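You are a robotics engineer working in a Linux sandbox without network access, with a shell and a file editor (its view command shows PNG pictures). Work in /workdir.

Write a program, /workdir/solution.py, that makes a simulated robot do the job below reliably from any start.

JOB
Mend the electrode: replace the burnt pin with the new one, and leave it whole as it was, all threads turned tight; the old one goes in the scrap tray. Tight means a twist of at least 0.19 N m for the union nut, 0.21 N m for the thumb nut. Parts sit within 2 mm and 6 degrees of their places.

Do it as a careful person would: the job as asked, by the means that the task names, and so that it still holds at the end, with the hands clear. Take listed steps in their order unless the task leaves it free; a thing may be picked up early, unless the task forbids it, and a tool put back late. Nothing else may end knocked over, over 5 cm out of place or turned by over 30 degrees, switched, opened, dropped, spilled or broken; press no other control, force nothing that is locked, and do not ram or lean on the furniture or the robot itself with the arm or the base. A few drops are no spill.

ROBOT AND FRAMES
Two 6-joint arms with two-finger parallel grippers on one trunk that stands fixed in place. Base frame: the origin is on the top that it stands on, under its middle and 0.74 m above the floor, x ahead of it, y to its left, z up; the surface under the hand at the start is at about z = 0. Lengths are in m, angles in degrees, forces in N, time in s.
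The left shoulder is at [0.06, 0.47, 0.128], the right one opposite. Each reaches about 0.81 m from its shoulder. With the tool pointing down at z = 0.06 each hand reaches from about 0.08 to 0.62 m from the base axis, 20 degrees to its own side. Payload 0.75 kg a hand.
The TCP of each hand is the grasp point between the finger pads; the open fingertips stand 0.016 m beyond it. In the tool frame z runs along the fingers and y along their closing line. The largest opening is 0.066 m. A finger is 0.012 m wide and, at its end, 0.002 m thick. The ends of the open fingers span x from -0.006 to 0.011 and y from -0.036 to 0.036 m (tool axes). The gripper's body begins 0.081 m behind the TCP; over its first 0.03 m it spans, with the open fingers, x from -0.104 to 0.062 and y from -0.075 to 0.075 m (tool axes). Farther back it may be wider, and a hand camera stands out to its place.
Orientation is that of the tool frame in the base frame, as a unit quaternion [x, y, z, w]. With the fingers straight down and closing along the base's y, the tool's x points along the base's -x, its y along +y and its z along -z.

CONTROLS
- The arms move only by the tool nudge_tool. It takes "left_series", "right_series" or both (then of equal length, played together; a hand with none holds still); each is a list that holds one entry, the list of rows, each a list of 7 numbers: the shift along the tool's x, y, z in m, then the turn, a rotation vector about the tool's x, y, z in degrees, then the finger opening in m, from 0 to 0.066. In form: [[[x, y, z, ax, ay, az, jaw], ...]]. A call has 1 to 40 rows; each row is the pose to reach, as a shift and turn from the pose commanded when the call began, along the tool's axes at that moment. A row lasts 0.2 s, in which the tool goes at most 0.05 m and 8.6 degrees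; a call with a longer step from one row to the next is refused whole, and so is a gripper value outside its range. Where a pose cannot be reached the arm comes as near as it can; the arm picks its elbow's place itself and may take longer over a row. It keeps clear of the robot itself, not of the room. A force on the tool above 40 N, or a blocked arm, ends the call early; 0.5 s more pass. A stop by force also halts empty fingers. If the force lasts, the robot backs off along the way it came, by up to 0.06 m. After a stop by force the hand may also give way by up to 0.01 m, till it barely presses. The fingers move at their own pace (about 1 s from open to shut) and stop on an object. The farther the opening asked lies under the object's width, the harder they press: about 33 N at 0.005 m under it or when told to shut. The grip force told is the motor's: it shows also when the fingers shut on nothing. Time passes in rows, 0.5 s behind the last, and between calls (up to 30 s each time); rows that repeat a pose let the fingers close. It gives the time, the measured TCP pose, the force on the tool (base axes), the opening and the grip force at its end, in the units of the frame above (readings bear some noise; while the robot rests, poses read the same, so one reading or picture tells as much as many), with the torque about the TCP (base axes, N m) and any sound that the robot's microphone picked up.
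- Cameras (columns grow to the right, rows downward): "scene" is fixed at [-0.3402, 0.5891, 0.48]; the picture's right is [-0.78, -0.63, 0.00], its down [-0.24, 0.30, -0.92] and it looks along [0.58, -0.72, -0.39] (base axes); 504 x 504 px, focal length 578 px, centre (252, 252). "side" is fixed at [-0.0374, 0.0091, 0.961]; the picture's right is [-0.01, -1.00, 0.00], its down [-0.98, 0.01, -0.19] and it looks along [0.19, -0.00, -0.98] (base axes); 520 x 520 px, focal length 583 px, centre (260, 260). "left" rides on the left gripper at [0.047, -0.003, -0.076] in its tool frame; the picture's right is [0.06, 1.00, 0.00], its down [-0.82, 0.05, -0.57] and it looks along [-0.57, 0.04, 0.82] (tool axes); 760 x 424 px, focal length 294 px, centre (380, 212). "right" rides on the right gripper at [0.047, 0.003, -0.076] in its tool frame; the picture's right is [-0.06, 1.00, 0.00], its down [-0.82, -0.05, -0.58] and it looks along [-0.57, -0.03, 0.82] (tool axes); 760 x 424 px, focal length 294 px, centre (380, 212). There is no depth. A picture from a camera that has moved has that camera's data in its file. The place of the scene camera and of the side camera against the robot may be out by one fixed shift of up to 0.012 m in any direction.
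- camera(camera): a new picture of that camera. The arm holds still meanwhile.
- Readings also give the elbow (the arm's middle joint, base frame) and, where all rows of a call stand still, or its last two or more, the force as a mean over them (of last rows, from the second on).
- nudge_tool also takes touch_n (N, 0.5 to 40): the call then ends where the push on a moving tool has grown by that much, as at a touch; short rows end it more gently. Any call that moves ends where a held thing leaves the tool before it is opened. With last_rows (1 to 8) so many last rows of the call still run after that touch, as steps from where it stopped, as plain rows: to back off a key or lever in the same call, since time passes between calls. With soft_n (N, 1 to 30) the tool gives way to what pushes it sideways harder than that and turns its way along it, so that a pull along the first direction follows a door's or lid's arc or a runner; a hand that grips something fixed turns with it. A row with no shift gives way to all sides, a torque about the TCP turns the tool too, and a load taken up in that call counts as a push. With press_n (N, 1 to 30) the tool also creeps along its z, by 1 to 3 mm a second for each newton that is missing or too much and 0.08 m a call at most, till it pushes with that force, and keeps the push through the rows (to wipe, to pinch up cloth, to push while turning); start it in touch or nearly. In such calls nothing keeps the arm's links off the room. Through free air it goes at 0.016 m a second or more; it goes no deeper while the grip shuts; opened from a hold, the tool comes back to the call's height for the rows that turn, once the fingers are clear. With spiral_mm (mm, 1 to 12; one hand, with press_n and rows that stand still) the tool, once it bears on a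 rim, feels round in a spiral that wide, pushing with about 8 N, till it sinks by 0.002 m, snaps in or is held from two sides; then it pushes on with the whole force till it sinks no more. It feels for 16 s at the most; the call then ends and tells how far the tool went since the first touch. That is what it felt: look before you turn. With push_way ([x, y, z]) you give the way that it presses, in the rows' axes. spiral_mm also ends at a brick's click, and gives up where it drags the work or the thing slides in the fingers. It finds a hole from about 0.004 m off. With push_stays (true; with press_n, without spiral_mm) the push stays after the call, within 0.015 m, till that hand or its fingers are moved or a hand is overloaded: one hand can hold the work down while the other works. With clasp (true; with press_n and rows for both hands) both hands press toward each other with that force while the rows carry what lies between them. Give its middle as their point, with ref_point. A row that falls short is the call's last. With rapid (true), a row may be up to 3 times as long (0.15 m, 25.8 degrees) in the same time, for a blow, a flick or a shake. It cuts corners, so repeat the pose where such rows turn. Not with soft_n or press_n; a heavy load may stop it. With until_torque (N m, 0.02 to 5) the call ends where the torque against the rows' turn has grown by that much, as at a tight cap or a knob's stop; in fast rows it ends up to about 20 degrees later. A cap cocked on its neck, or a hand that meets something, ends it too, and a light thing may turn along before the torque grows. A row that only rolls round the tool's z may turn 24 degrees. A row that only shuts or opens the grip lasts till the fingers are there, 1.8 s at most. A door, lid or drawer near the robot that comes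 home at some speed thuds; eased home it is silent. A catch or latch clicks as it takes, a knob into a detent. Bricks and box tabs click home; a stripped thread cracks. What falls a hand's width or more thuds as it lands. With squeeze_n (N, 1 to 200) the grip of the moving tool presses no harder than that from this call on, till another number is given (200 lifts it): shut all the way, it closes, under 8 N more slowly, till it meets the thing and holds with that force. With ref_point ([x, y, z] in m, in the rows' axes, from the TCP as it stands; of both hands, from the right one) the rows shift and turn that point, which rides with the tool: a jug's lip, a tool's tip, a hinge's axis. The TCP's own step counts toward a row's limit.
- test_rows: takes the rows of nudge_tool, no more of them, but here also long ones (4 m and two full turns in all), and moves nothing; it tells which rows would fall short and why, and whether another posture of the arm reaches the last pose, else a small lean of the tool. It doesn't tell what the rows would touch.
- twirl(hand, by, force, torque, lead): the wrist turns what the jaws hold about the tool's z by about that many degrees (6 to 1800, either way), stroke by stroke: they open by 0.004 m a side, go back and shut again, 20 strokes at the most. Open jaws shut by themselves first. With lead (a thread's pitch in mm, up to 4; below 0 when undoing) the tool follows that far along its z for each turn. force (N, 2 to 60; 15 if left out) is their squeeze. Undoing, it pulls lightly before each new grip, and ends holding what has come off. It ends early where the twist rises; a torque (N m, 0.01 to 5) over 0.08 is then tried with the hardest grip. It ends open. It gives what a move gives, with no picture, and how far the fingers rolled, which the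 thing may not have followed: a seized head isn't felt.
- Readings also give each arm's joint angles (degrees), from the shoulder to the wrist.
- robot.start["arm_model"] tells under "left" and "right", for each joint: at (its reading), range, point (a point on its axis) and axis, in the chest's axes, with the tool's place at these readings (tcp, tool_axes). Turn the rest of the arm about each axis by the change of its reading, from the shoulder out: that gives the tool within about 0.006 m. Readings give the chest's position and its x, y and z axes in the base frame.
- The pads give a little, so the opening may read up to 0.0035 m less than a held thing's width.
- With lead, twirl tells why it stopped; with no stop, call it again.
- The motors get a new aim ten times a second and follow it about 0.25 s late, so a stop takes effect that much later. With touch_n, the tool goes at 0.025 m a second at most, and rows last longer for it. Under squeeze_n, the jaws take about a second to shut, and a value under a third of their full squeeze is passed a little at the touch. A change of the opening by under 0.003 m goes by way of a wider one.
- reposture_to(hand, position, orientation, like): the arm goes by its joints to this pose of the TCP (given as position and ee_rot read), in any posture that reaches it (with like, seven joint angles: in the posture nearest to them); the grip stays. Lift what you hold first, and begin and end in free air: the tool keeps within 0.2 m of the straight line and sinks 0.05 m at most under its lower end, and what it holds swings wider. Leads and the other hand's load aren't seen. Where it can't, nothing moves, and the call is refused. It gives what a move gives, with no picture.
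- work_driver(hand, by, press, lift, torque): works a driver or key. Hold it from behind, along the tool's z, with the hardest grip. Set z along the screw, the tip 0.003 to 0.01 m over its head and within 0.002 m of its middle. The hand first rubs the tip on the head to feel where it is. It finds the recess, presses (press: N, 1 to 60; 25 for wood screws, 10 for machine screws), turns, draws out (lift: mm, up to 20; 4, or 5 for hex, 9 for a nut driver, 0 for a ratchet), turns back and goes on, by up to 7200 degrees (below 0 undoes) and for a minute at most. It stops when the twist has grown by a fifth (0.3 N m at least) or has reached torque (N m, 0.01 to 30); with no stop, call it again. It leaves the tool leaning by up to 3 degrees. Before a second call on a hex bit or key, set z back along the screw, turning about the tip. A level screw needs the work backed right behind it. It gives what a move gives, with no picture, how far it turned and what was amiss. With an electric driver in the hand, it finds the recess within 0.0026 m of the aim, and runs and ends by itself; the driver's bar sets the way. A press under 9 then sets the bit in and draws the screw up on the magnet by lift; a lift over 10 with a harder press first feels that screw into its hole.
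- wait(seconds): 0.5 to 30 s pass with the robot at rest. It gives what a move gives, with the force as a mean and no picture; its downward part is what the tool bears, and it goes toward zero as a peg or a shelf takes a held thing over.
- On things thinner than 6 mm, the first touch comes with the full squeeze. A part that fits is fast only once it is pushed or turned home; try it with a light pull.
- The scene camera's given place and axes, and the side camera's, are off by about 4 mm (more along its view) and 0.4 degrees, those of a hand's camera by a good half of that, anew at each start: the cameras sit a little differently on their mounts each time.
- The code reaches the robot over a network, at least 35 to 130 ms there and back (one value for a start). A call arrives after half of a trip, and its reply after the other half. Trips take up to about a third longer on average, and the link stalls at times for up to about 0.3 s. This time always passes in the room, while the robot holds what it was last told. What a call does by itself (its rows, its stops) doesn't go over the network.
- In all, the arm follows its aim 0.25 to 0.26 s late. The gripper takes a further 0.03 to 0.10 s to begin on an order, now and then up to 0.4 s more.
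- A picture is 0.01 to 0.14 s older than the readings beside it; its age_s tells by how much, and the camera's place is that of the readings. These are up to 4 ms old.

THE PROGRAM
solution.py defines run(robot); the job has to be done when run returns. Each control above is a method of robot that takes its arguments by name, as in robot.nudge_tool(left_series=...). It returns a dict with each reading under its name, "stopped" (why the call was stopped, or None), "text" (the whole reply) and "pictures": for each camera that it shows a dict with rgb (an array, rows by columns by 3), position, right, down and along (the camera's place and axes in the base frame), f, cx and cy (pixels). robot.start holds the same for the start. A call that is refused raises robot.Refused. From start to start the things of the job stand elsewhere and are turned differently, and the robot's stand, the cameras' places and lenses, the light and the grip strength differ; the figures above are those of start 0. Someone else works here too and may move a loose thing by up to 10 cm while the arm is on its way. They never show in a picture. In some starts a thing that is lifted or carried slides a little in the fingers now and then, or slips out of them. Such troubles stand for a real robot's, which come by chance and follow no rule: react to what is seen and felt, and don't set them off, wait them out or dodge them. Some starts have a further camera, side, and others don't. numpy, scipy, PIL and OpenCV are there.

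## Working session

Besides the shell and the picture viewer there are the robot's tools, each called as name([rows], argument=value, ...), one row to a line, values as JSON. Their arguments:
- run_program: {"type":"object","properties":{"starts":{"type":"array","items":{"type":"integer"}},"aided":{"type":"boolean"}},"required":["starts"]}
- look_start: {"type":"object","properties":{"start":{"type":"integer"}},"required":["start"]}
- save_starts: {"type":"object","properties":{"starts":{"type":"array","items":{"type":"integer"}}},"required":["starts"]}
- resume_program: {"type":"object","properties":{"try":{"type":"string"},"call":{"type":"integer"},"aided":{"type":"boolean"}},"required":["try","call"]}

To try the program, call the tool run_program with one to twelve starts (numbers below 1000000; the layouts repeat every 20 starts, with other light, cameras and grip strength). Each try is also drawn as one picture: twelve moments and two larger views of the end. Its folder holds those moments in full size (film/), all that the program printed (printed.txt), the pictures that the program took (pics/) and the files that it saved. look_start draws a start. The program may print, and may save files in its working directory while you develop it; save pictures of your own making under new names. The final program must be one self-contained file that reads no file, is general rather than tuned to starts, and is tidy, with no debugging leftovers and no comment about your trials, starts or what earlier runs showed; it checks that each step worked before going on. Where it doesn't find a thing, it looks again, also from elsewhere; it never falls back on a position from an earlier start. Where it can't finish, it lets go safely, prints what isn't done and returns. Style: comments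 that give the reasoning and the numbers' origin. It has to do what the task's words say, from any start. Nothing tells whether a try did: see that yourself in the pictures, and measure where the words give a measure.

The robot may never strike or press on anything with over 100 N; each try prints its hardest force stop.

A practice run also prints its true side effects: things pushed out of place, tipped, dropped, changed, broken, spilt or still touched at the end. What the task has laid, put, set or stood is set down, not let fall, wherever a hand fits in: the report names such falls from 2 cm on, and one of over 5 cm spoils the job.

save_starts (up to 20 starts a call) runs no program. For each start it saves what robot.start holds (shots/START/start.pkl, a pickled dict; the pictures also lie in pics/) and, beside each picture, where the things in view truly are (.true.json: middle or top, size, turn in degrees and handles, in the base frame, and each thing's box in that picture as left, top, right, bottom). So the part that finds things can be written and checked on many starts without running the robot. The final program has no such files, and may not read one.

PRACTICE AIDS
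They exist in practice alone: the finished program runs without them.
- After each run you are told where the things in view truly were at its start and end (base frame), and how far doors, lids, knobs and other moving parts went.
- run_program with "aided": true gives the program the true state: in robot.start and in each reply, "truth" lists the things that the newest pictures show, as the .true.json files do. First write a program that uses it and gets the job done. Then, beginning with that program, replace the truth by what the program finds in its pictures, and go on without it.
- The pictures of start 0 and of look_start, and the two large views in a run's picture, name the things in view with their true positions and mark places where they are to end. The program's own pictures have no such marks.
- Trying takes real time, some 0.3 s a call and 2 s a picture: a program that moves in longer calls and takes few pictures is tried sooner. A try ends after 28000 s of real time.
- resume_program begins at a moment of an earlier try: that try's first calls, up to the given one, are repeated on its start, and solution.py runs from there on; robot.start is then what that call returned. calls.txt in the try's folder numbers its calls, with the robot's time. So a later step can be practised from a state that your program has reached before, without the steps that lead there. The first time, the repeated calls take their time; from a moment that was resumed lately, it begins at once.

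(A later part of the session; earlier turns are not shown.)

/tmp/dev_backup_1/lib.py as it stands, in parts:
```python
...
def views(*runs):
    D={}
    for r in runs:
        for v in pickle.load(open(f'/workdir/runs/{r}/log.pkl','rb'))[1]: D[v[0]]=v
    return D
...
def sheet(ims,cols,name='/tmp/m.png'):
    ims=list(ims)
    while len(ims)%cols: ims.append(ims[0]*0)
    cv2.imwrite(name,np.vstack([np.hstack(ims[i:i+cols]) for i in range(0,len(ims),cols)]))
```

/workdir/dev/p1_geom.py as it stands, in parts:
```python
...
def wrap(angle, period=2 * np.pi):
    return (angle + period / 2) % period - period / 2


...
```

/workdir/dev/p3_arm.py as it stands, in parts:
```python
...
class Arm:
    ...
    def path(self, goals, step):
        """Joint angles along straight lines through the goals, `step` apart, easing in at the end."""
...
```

run_program(starts=[0,1,2,3,5,8,12,14,15,17,6,9], aided=true)

```text
start 0: the program ran to its end; ended at 35 s after 16 calls; force stops 0; side effects: none; picture: runs/012_start0/film.png
truly, at the start (base frame, m): new pin middle [0.21, -0.19, 0.037], turned -90.0 degrees; copper electrode face middle [0.15, 0.0, 0.074], turned -90.0 degrees; spatter guard middle [0.15, 0.0, 0.077], turned -90.0 degrees; union nut middle [0.15, 0.0, 0.061], turned -90.0 degrees; thumb nut middle [0.15, 0.058, 0.091], turned -90.0 degrees; thumb nut middle [0.15, -0.058, 0.091], turned -90.0 degrees; burnt pin middle [0.15, 0.0, 0.073], turned -90.0 degrees; scrap tray top [0.21, 0.26, 0.004], turned -87.0 degrees; leaflet middle [0.455, 0.018, 0.133], turned -79.0 degrees; scrap tray middle [0.21, 0.26, 0.014], turned -87.0 degrees
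truly, at the end (base frame, m): new pin middle [0.21, -0.19, 0.037], turned -90.0 degrees; copper electrode face middle [0.15, 0.0, 0.074], turned -90.0 degrees; spatter guard middle [0.15, 0.0, 0.077], turned -90.0 degrees; union nut middle [0.15, 0.0, 0.061], turned -90.0 degrees; thumb nut middle [0.15, 0.058, 0.091], turned -90.0 degrees; thumb nut middle [0.15, -0.058, 0.091], turned -90.0 degrees; burnt pin middle [0.15, 0.0, 0.073], turned -90.0 degrees; scrap tray top [0.21, 0.26, 0.004], turned -87.0 degrees; scrap tray middle [0.21, 0.26, 0.014], turned -87.0 degrees; leaflet middle [0.455, 0.018, 0.133], turned -79.0 degrees

start 1: the program ran to its end; ended at 35 s after 16 calls; force stops 0; side effects: none; picture: runs/012_start1/film.png
truly, at the start (base frame, m): new pin middle [0.04, 0.19, 0.037], turned 90.0 degrees; copper electrode face middle [0.1, 0.0, 0.074], turned 90.0 degrees; spatter guard middle [0.1, 0.0, 0.077], turned 90.0 degrees; union nut middle [0.1, 0.0, 0.061], turned 90.0 degrees; thumb nut middle [0.1, -0.058, 0.091], turned 90.0 degrees; thumb nut middle [0.1, 0.058, 0.091], turned 90.0 degrees; burnt pin middle [0.1, 0.0, 0.073], turned 90.0 degrees; scrap tray top [0.04, -0.26, 0.004], turned 93.0 degrees; scrap tray middle [0.04, -0.26, 0.014], turned 93.0 degrees
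truly, at the end (base frame, m): new pin middle [0.04, 0.19, 0.037], turned 90.0 degrees; copper electrode face middle [0.1, 0.0, 0.074], turned 90.0 degrees; spatter guard middle [0.1, 0.0, 0.077], turned 90.0 degrees; union nut middle [0.1, 0.0, 0.061], turned 90.0 degrees; thumb nut middle [0.1, -0.058, 0.091], turned 90.0 degrees; thumb nut middle [0.1, 0.058, 0.091], turned 90.0 degrees; burnt pin middle [0.1, 0.0, 0.073], turned 90.0 degrees; scrap tray top [0.04, -0.26, 0.004], turned 93.0 degrees; scrap tray middle [0.04, -0.26, 0.014], turned 93.0 degrees

start 2: the program ran to its end; ended at 34 s after 16 calls; force stops 0; side effects: none; picture: runs/012_start2/film.png
truly, at the start (base frame, m): new pin middle [0.21, -0.19, 0.037], turned -90.0 degrees; copper electrode face middle [0.15, 0.0, 0.074], turned -90.0 degrees; spatter guard middle [0.15, 0.0, 0.077], turned -90.0 degrees; union nut middle [0.15, 0.0, 0.061], turned -90.0 degrees; thumb nut middle [0.15, 0.058, 0.091], turned -90.0 degrees; thumb nut middle [0.15, -0.058, 0.091], turned -90.0 degrees; burnt pin middle [0.15, 0.0, 0.073], turned -90.0 degrees; scrap tray top [0.21, 0.26, 0.004], turned -87.0 degrees; leaflet middle [0.452, 0.028, 0.133], turned -92.0 degrees; scrap tray middle [0.21, 0.26, 0.014], turned -87.0 degrees
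truly, at the end (base frame, m): new pin middle [0.21, -0.19, 0.037], turned -90.0 degrees; copper electrode face middle [0.15, 0.0, 0.074], turned -90.0 degrees; spatter guard middle [0.15, 0.0, 0.077], turned -90.0 degrees; union nut middle [0.15, 0.0, 0.061], turned -90.0 degrees; thumb nut middle [0.15, 0.058, 0.091], turned -90.0 degrees; thumb nut middle [0.15, -0.058, 0.091], turned -90.0 degrees; burnt pin middle [0.15, 0.0, 0.073], turned -90.0 degrees; scrap tray top [0.21, 0.26, 0.004], turned -87.0 degrees; scrap tray middle [0.21, 0.26, 0.014], turned -87.0 degrees; leaflet middle [0.452, 0.028, 0.133], turned -92.0 degrees

start 3: the program ran to its end; ended at 34 s after 16 calls; force stops 0; side effects: none; picture: runs/012_start3/film.png
truly, at the start (base frame, m): new pin middle [0.21, -0.19, 0.037], turned -90.0 degrees; copper electrode face middle [0.15, 0.0, 0.074], turned -90.0 degrees; spatter guard middle [0.15, 0.0, 0.077], turned -90.0 degrees; union nut middle [0.15, 0.0, 0.061], turned -90.0 degrees; thumb nut middle [0.15, 0.058, 0.091], turned -90.0 degrees; thumb nut middle [0.15, -0.058, 0.091], turned -90.0 degrees; burnt pin middle [0.15, 0.0, 0.073], turned -90.0 degrees; scrap tray top [0.21, 0.26, 0.004], turned -87.0 degrees; leaflet middle [0.424, -0.037, 0.133], turned -103.0 degrees; scrap tray middle [0.21, 0.26, 0.014], turned -87.0 degrees
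truly, at the end (base frame, m): new pin middle [0.21, -0.19, 0.037], turned -90.0 degrees; copper electrode face middle [0.15, 0.0, 0.074], turned -90.0 degrees; spatter guard middle [0.15, 0.0, 0.077], turned -90.0 degrees; union nut middle [0.15, 0.0, 0.061], turned -90.0 degrees; thumb nut middle [0.15, 0.058, 0.091], turned -90.0 degrees; thumb nut middle [0.15, -0.058, 0.091], turned -90.0 degrees; burnt pin middle [0.15, 0.0, 0.073], turned -90.0 degrees; scrap tray top [0.21, 0.26, 0.004], turned -87.0 degrees; scrap tray middle [0.21, 0.26, 0.014], turned -87.0 degrees; leaflet middle [0.424, -0.037, 0.133], turned -103.0 degrees

start 5: the program ran to its end; ended at 35 s after 16 calls; force stops 0; side effects: none; picture: runs/012_start5/film.png
truly, at the start (base frame, m): new pin middle [0.09, 0.19, 0.037], turned 90.0 degrees; copper electrode face middle [0.15, 0.0, 0.074], turned 90.0 degrees; spatter guard middle [0.15, 0.0, 0.077], turned 90.0 degrees; union nut middle [0.15, 0.0, 0.061], turned 90.0 degrees; thumb nut middle [0.15, -0.058, 0.091], turned 90.0 degrees; thumb nut middle [0.15, 0.058, 0.091], turned 90.0 degrees; burnt pin middle [0.15, 0.0, 0.073], turned 90.0 degrees; scrap tray top [0.09, -0.26, 0.004], turned 93.0 degrees; scrap tray middle [0.09, -0.26, 0.014], turned 93.0 degrees
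truly, at the end (base frame, m): new pin middle [0.09, 0.19, 0.037], turned 90.0 degrees; copper electrode face middle [0.15, 0.0, 0.074], turned 90.0 degrees; spatter guard middle [0.15, 0.0, 0.077], turned 90.0 degrees; union nut middle [0.15, 0.0, 0.061], turned 90.0 degrees; thumb nut middle [0.15, -0.058, 0.091], turned 90.0 degrees; thumb nut middle [0.15, 0.058, 0.091], turned 90.0 degrees; burnt pin middle [0.15, 0.0, 0.073], turned 90.0 degrees; scrap tray top [0.09, -0.26, 0.004], turned 93.0 degrees; scrap tray middle [0.09, -0.26, 0.014], turned 93.0 degrees

start 8: the program ran to its end; ended at 35 s after 16 calls; force stops 0; side effects: none; picture: runs/012_start8/film.png
truly, at the start (base frame, m): new pin middle [0.09, 0.19, 0.037], turned 90.0 degrees; copper electrode face middle [0.15, 0.0, 0.074], turned 90.0 degrees; spatter guard middle [0.15, 0.0, 0.077], turned 90.0 degrees; union nut middle [0.15, 0.0, 0.061], turned 90.0 degrees; thumb nut middle [0.15, -0.058, 0.091], turned 90.0 degrees; thumb nut middle [0.15, 0.058, 0.091], turned 90.0 degrees; burnt pin middle [0.15, 0.0, 0.073], turned 90.0 degrees; scrap tray top [0.09, -0.26, 0.004], turned 93.0 degrees; scrap tray middle [0.09, -0.26, 0.014], turned 93.0 degrees
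truly, at the end (base frame, m): new pin middle [0.09, 0.19, 0.037], turned 90.0 degrees; copper electrode face middle [0.15, 0.0, 0.074], turned 90.0 degrees; spatter guard middle [0.15, 0.0, 0.077], turned 90.0 degrees; union nut middle [0.15, 0.0, 0.061], turned 90.0 degrees; thumb nut middle [0.15, -0.058, 0.091], turned 90.0 degrees; thumb nut middle [0.15, 0.058, 0.091], turned 90.0 degrees; burnt pin middle [0.15, 0.0, 0.073], turned 90.0 degrees; scrap tray top [0.09, -0.26, 0.004], turned 93.0 degrees; scrap tray middle [0.09, -0.26, 0.014], turned 93.0 degrees

start 12: the program ran to its end; ended at 35 s after 16 calls; force stops 0; side effects: none; picture: runs/012_start12/film.png
truly, at the start (base frame, m): new pin middle [0.04, 0.19, 0.037], turned 90.0 degrees; copper electrode face middle [0.1, 0.0, 0.074], turned 90.0 degrees; spatter guard middle [0.1, 0.0, 0.077], turned 90.0 degrees; union nut middle [0.1, 0.0, 0.061], turned 90.0 degrees; thumb nut middle [0.1, -0.058, 0.091], turned 90.0 degrees; thumb nut middle [0.1, 0.058, 0.091], turned 90.0 degrees; burnt pin middle [0.1, 0.0, 0.073], turned 90.0 degrees; scrap tray top [0.04, -0.26, 0.004], turned 93.0 degrees; scrap tray middle [0.04, -0.26, 0.014], turned 93.0 degrees
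truly, at the end (base frame, m): new pin middle [0.04, 0.19, 0.037], turned 90.0 degrees; copper electrode face middle [0.1, 0.0, 0.074], turned 90.0 degrees; spatter guard middle [0.1, 0.0, 0.077], turned 90.0 degrees; union nut middle [0.1, 0.0, 0.061], turned 90.0 degrees; thumb nut middle [0.1, -0.058, 0.091], turned 90.0 degrees; thumb nut middle [0.1, 0.058, 0.091], turned 90.0 degrees; burnt pin middle [0.1, 0.0, 0.073], turned 90.0 degrees; scrap tray top [0.04, -0.26, 0.004], turned 93.0 degrees; scrap tray middle [0.04, -0.26, 0.014], turned 93.0 degrees

start 14: the program ran to its end; ended at 34 s after 16 calls; force stops 0; side effects: none; picture: runs/012_start14/film.png
truly, at the start (base frame, m): new pin middle [0.21, -0.19, 0.037], turned -90.0 degrees; copper electrode face middle [0.15, 0.0, 0.074], turned -90.0 degrees; spatter guard middle [0.15, 0.0, 0.077], turned -90.0 degrees; union nut middle [0.15, 0.0, 0.061], turned -90.0 degrees; thumb nut middle [0.15, 0.058, 0.091], turned -90.0 degrees; thumb nut middle [0.15, -0.058, 0.091], turned -90.0 degrees; burnt pin middle [0.15, 0.0, 0.073], turned -90.0 degrees; scrap tray top [0.152, 0.155, 0.004], turned -159.0 degrees; leaflet middle [0.377, 0.106, 0.133], turned -81.0 degrees; scrap tray middle [0.152, 0.155, 0.014], turned -159.0 degrees
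truly, at the end (base frame, m): new pin middle [0.21, -0.19, 0.037], turned -90.0 degrees; copper electrode face middle [0.15, 0.0, 0.074], turned -90.0 degrees; spatter guard middle [0.15, 0.0, 0.077], turned -90.0 degrees; union nut middle [0.15, 0.0, 0.061], turned -90.0 degrees; thumb nut middle [0.15, 0.058, 0.091], turned -90.0 degrees; thumb nut middle [0.15, -0.058, 0.091], turned -90.0 degrees; burnt pin middle [0.15, 0.0, 0.073], turned -90.0 degrees; scrap tray top [0.152, 0.155, 0.004], turned -159.0 degrees; scrap tray middle [0.152, 0.155, 0.014], turned -159.0 degrees; leaflet middle [0.377, 0.106, 0.133], turned -81.0 degrees

start 15: the program ran to its end; ended at 35 s after 16 calls; force stops 0; side effects: none; picture: runs/012_start15/film.png
truly, at the start (base frame, m): new pin middle [0.21, -0.19, 0.037], turned -90.0 degrees; copper electrode face middle [0.15, 0.0, 0.074], turned -90.0 degrees; spatter guard middle [0.15, 0.0, 0.077], turned -90.0 degrees; union nut middle [0.15, 0.0, 0.061], turned -90.0 degrees; thumb nut middle [0.15, 0.058, 0.091], turned -90.0 degrees; thumb nut middle [0.15, -0.058, 0.091], turned -90.0 degrees; burnt pin middle [0.15, 0.0, 0.073], turned -90.0 degrees; scrap tray top [0.152, 0.156, 0.004], turned -14.0 degrees; leaflet middle [0.461, -0.028, 0.133], turned -75.0 degrees; scrap tray middle [0.152, 0.156, 0.014], turned -14.0 degrees
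truly, at the end (base frame, m): new pin middle [0.21, -0.19, 0.037], turned -90.0 degrees; copper electrode face middle [0.15, 0.0, 0.074], turned -90.0 degrees; spatter guard middle [0.15, 0.0, 0.077], turned -90.0 degrees; union nut middle [0.15, 0.0, 0.061], turned -90.0 degrees; thumb nut middle [0.15, 0.058, 0.091], turned -90.0 degrees; thumb nut middle [0.15, -0.058, 0.091], turned -90.0 degrees; burnt pin middle [0.15, 0.0, 0.073], turned -90.0 degrees; scrap tray top [0.152, 0.156, 0.004], turned -14.0 degrees; scrap tray middle [0.152, 0.156, 0.014], turned -14.0 degrees; leaflet middle [0.461, -0.028, 0.133], turned -75.0 degrees

start 17: the program ran to its end; ended at 34 s after 16 calls; force stops 0; side effects: none; picture: runs/012_start17/film.png
truly, at the start (base frame, m): new pin middle [0.04, 0.19, 0.037], turned 90.0 degrees; copper electrode face middle [0.1, 0.0, 0.074], turned 90.0 degrees; spatter guard middle [0.1, 0.0, 0.077], turned 90.0 degrees; union nut middle [0.1, 0.0, 0.061], turned 90.0 degrees; thumb nut middle [0.1, -0.058, 0.091], turned 90.0 degrees; thumb nut middle [0.1, 0.058, 0.091], turned 90.0 degrees; burnt pin middle [0.1, 0.0, 0.073], turned 90.0 degrees; scrap tray top [0.04, -0.26, 0.004], turned 93.0 degrees; scrap tray middle [0.04, -0.26, 0.014], turned 93.0 degrees
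truly, at the end (base frame, m): new pin middle [0.04, 0.19, 0.037], turned 90.0 degrees; copper electrode face middle [0.1, 0.0, 0.074], turned 90.0 degrees; spatter guard middle [0.1, 0.0, 0.077], turned 90.0 degrees; union nut middle [0.1, 0.0, 0.061], turned 90.0 degrees; thumb nut middle [0.1, -0.058, 0.091], turned 90.0 degrees; thumb nut middle [0.1, 0.058, 0.091], turned 90.0 degrees; burnt pin middle [0.1, 0.0, 0.073], turned 90.0 degrees; scrap tray top [0.04, -0.26, 0.004], turned 93.0 degrees; scrap tray middle [0.04, -0.26, 0.014], turned 93.0 degrees; leaflet middle [-0.202, -0.12, 0.133], turned 79.0 degrees

start 6: the program ran to its end; ended at 35 s after 16 calls; force stops 0; side effects: none; picture: runs/012_start6/film.png
truly, at the start (base frame, m): new pin middle [0.21, -0.19, 0.037], turned -90.0 degrees; copper electrode face middle [0.15, 0.0, 0.074], turned -90.0 degrees; spatter guard middle [0.15, 0.0, 0.077], turned -90.0 degrees; union nut middle [0.15, 0.0, 0.061], turned -90.0 degrees; thumb nut middle [0.15, 0.058, 0.091], turned -90.0 degrees; thumb nut middle [0.15, -0.058, 0.091], turned -90.0 degrees; burnt pin middle [0.15, 0.0, 0.073], turned -90.0 degrees; scrap tray top [0.21, 0.26, 0.004], turned -87.0 degrees; leaflet middle [0.464, -0.111, 0.133], turned -81.0 degrees; scrap tray middle [0.21, 0.26, 0.014], turned -87.0 degrees
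truly, at the end (base frame, m): new pin middle [0.21, -0.19, 0.037], turned -90.0 degrees; copper electrode face middle [0.15, 0.0, 0.074], turned -90.0 degrees; spatter guard middle [0.15, 0.0, 0.077], turned -90.0 degrees; union nut middle [0.15, 0.0, 0.061], turned -90.0 degrees; thumb nut middle [0.15, 0.058, 0.091], turned -90.0 degrees; thumb nut middle [0.15, -0.058, 0.091], turned -90.0 degrees; burnt pin middle [0.15, 0.0, 0.073], turned -90.0 degrees; scrap tray top [0.21, 0.26, 0.004], turned -87.0 degrees; scrap tray middle [0.21, 0.26, 0.014], turned -87.0 degrees; leaflet middle [0.464, -0.111, 0.133], turned -81.0 degrees

start 9: the program ran to its end; ended at 35 s after 16 calls; force stops 0; side effects: none; picture: runs/012_start9/film.png
truly, at the start (base frame, m): new pin middle [0.21, -0.19, 0.037], turned -90.0 degrees; copper electrode face middle [0.15, 0.0, 0.074], turned -90.0 degrees; spatter guard middle [0.15, 0.0, 0.077], turned -90.0 degrees; union nut middle [0.15, 0.0, 0.061], turned -90.0 degrees; thumb nut middle [0.15, 0.058, 0.091], turned -90.0 degrees; thumb nut middle [0.15, -0.058, 0.091], turned -90.0 degrees; burnt pin middle [0.15, 0.0, 0.073], turned -90.0 degrees; scrap tray top [0.21, 0.26, 0.004], turned -87.0 degrees; leaflet middle [0.455, -0.013, 0.133], turned -107.0 degrees; scrap tray middle [0.21, 0.26, 0.014], turned -87.0 degrees
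truly, at the end (base frame, m): new pin middle [0.21, -0.19, 0.037], turned -90.0 degrees; copper electrode face middle [0.15, 0.0, 0.074], turned -90.0 degrees; spatter guard middle [0.15, 0.0, 0.077], turned -90.0 degrees; union nut middle [0.15, 0.0, 0.061], turned -90.0 degrees; thumb nut middle [0.15, 0.058, 0.091], turned -90.0 degrees; thumb nut middle [0.15, -0.058, 0.091], turned -90.0 degrees; burnt pin middle [0.15, 0.0, 0.073], turned -90.0 degrees; scrap tray top [0.21, 0.26, 0.004], turned -87.0 degrees; scrap tray middle [0.21, 0.26, 0.014], turned -87.0 degrees; leaflet middle [0.455, -0.013, 0.133], turned -107.0 degrees
```

```bash
cd /workdir; python3 - <<'E'
import sys; sys.path.insert(0,'dev')
from lib import *
ims=[]
for n in (0,1,14,5):
    V=pickle.load(open(f'runs/012_start{n}/views.pkl','rb'))
    for k in range(6): ims.append(cv2.resize(V[k][1][...,::-1],None,fx=.66,fy=.66,interpolation=cv2.INTER_AREA))
sheet(ims[:12],3,'/tmp/m.png'); sheet(ims[12:],3,'/tmp/m2.png')
E
```

```text
(no output)
```

View /tmp/m.png

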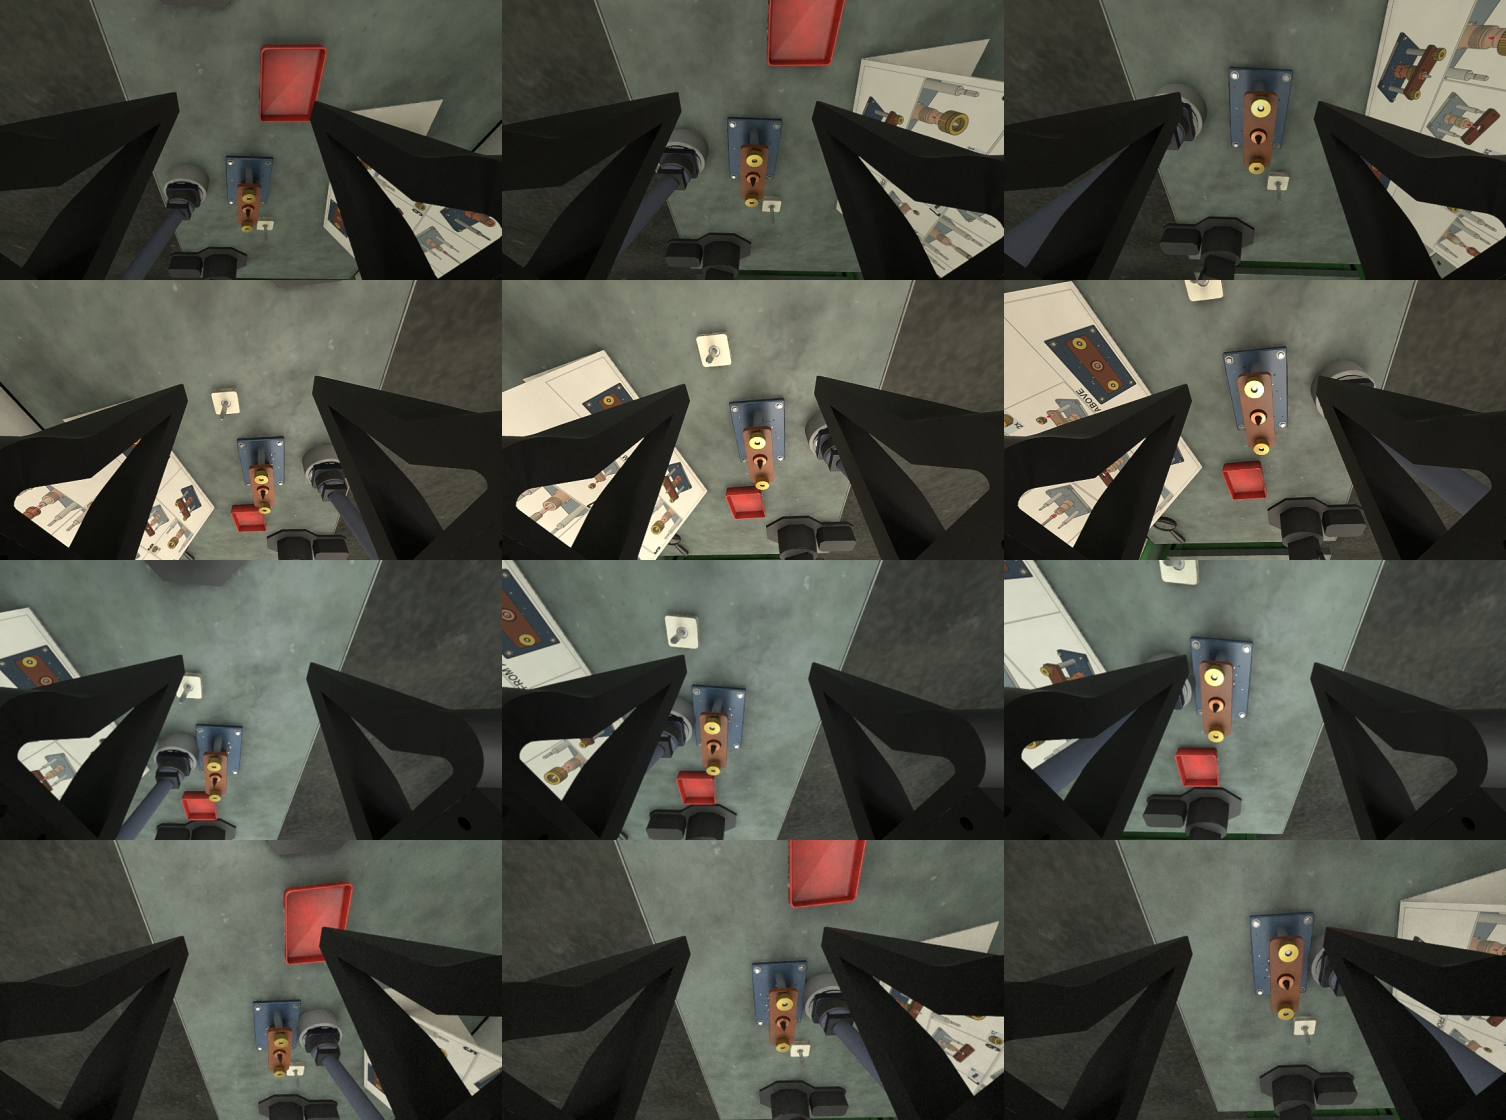

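View /tmp/m2.png

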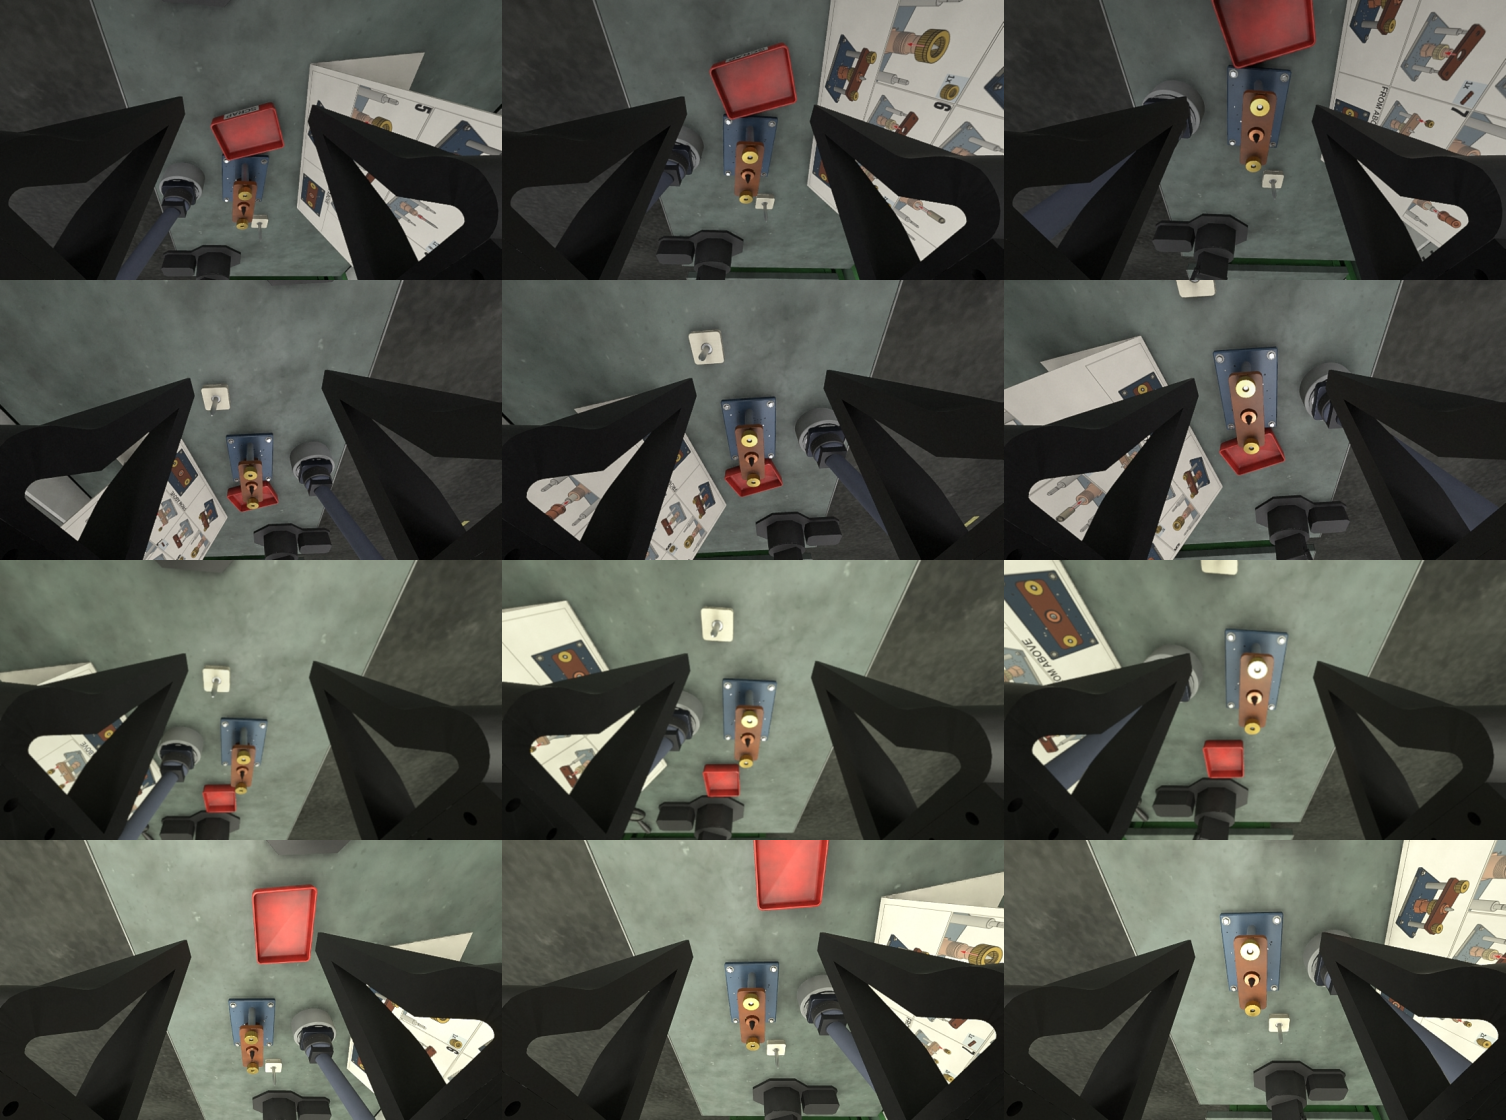

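```bash
cd /workdir; python3 - <<'E'
import sys; sys.path.insert(0,'dev')
from lib import *
class R: pass
for n in (0,1,2,3,5,8,12,14,15,17,6,9):
    V=pickle.load(open(f'runs/012_start{n}/views.pkl','rb'))
    out=[]
    for k in (2,5,0,3):
        rgb=V[k][1]; h,s,v=cv2.split(cv2.cvtColor(cv2.blur(rgb,(3,3))/np.float32(255),cv2.COLOR_RGB2HSV))
        sub=(slice(60,330),slice(290,470))
        m=(s[sub]>.38)&(v[sub]>.15); hh=wrap(h[sub][m],360)
        hist=np.histogram(hh,np.arange(-12,73,4))[0]
        if k in(2,5): out.append(' '.join(f'{x:4d}' for x in hist)+f' | bench s {np.median(s[20:100,250:300]):.2f} h {np.median(h[20:100,250:300]):.0f}')
    print(n); print('\n'.join(out))
print(' '.join(f'{x:4d}' for x in np.arange(-12,69,4)))
E
```

```text
0
   0    0    0    0    0    0    0  119 3367  351  177   91   87  115  377  239  106   28    0    0    0 | bench s 0.13 h 86
   0    0    0   50 2898  163  108  579 2366  296  150   85   72  240   97   37   38    6    0    0    0 | bench s 0.14 h 71
1
   0    0    0  469 1012   32    9  112 2177  195  150   81   65   67  236  167   57   99    2    0    0 | bench s 0.09 h 120
   0    0    0    0    0    0    1  816 2926  187  158  107  103  144  656  183   19    0    0    0    0 | bench s 0.10 h 95
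2
   0    0    0    0    0    0   25 2929  830  130  133  101  145  521  253  115    4    0    0    0    0 | bench s 0.11 h 65
   0    0    0  165 2741  135   99 2130  741  250  150   95   89  278   83   16    1    0    0    0    0 | bench s 0.12 h 60
3
   0    0    0    0    0    0    2 1241 2341  232  136   96   95  359  125  194   76    1    0    0    0 | bench s 0.13 h 60
   0    0    0    3 2458  146   67  454 2677  332  174   74   64   90  146   59   55   21    0    0    0 | bench s 0.14 h 63
5
   0    0    0    1 3073  181   74   13 1293 1368  318   99   60   59  280   79    0    0    0    0    0 | bench s 0.13 h 95
   0    0    0    0    0    0    0   14 2875  588  236  122   50   61  320   24    0    0    0    0    0 | bench s 0.11 h 92
8
   0    0    0  201 2750  125   91 1393 1698  355  117   64   78  169   58   47   36   24    0    0    0 | bench s 0.12 h 64
   0    0    0    0    0    0   29 2479 1284  319  140   84  277  124    0    0    0    0    0    0    0 | bench s 0.15 h 51
12
   0    0    0  992 1393   68   10 1160 1516  210  137   74   77   89  336  117  165    5    0    0    0 | bench s 0.09 h 105
   0    0    0    0    0    2   41 1803 1776  130  140  101   99  194  580  103   22    0    0    0    0 | bench s 0.09 h 93
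14
   2    4   17 3616  130   13   39 2667  782  111  126   74   74   96  429  220  104    2    0    0    0 | bench s 0.07 h 137
   5    1    1 3000  460   83  125 1852  439  155  131   80   74  134  213    9    0    0    0    0    0 | bench s 0.06 h 120
15
   0    2  143 5740   28   13  574 2569  316  117  120   89   83  140  465  132   15    0    0    0    0 | bench s 0.06 h 150
   0    0    0  295 2904  218  156 2262  839  252  154   99  122  237   93    5    0    0    0    0    0 | bench s 0.12 h 65
17
   0    0    0 1246 1931  120   39 2454  689  185  115   71   97  242  131   42    0    0    0    0    0 | bench s 0.10 h 75
   0    0    0    0    0    0    0  116 3184  279  112  130   82   83  111  499  159   60    0    0    0 | bench s 0.10 h 134
6
   0    0    0    0    0    0    1  317 3216  301  141   96   76   85  373  230  129   38    0    0    0 | bench s 0.11 h 96
   0    0    0   51 2282  110   41  358 1860  304  169   75   59   70  223   64   29   30    0    0    0 | bench s 0.11 h 92
9
   0    0    0    0    0    0    0  613 2159  249  143   91   79   64  136  299  211    4    0    0    0 | bench s 0.10 h 141
   0    0    0 2063  379   15    2  199  436  207   89   80   47   40   54  211   94    0    0    0    0 | bench s 0.12 h 154
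 -12   -8   -4    0    4    8   12   16   20   24   28   32   36   40   44   48   52   56   60   64   68
```

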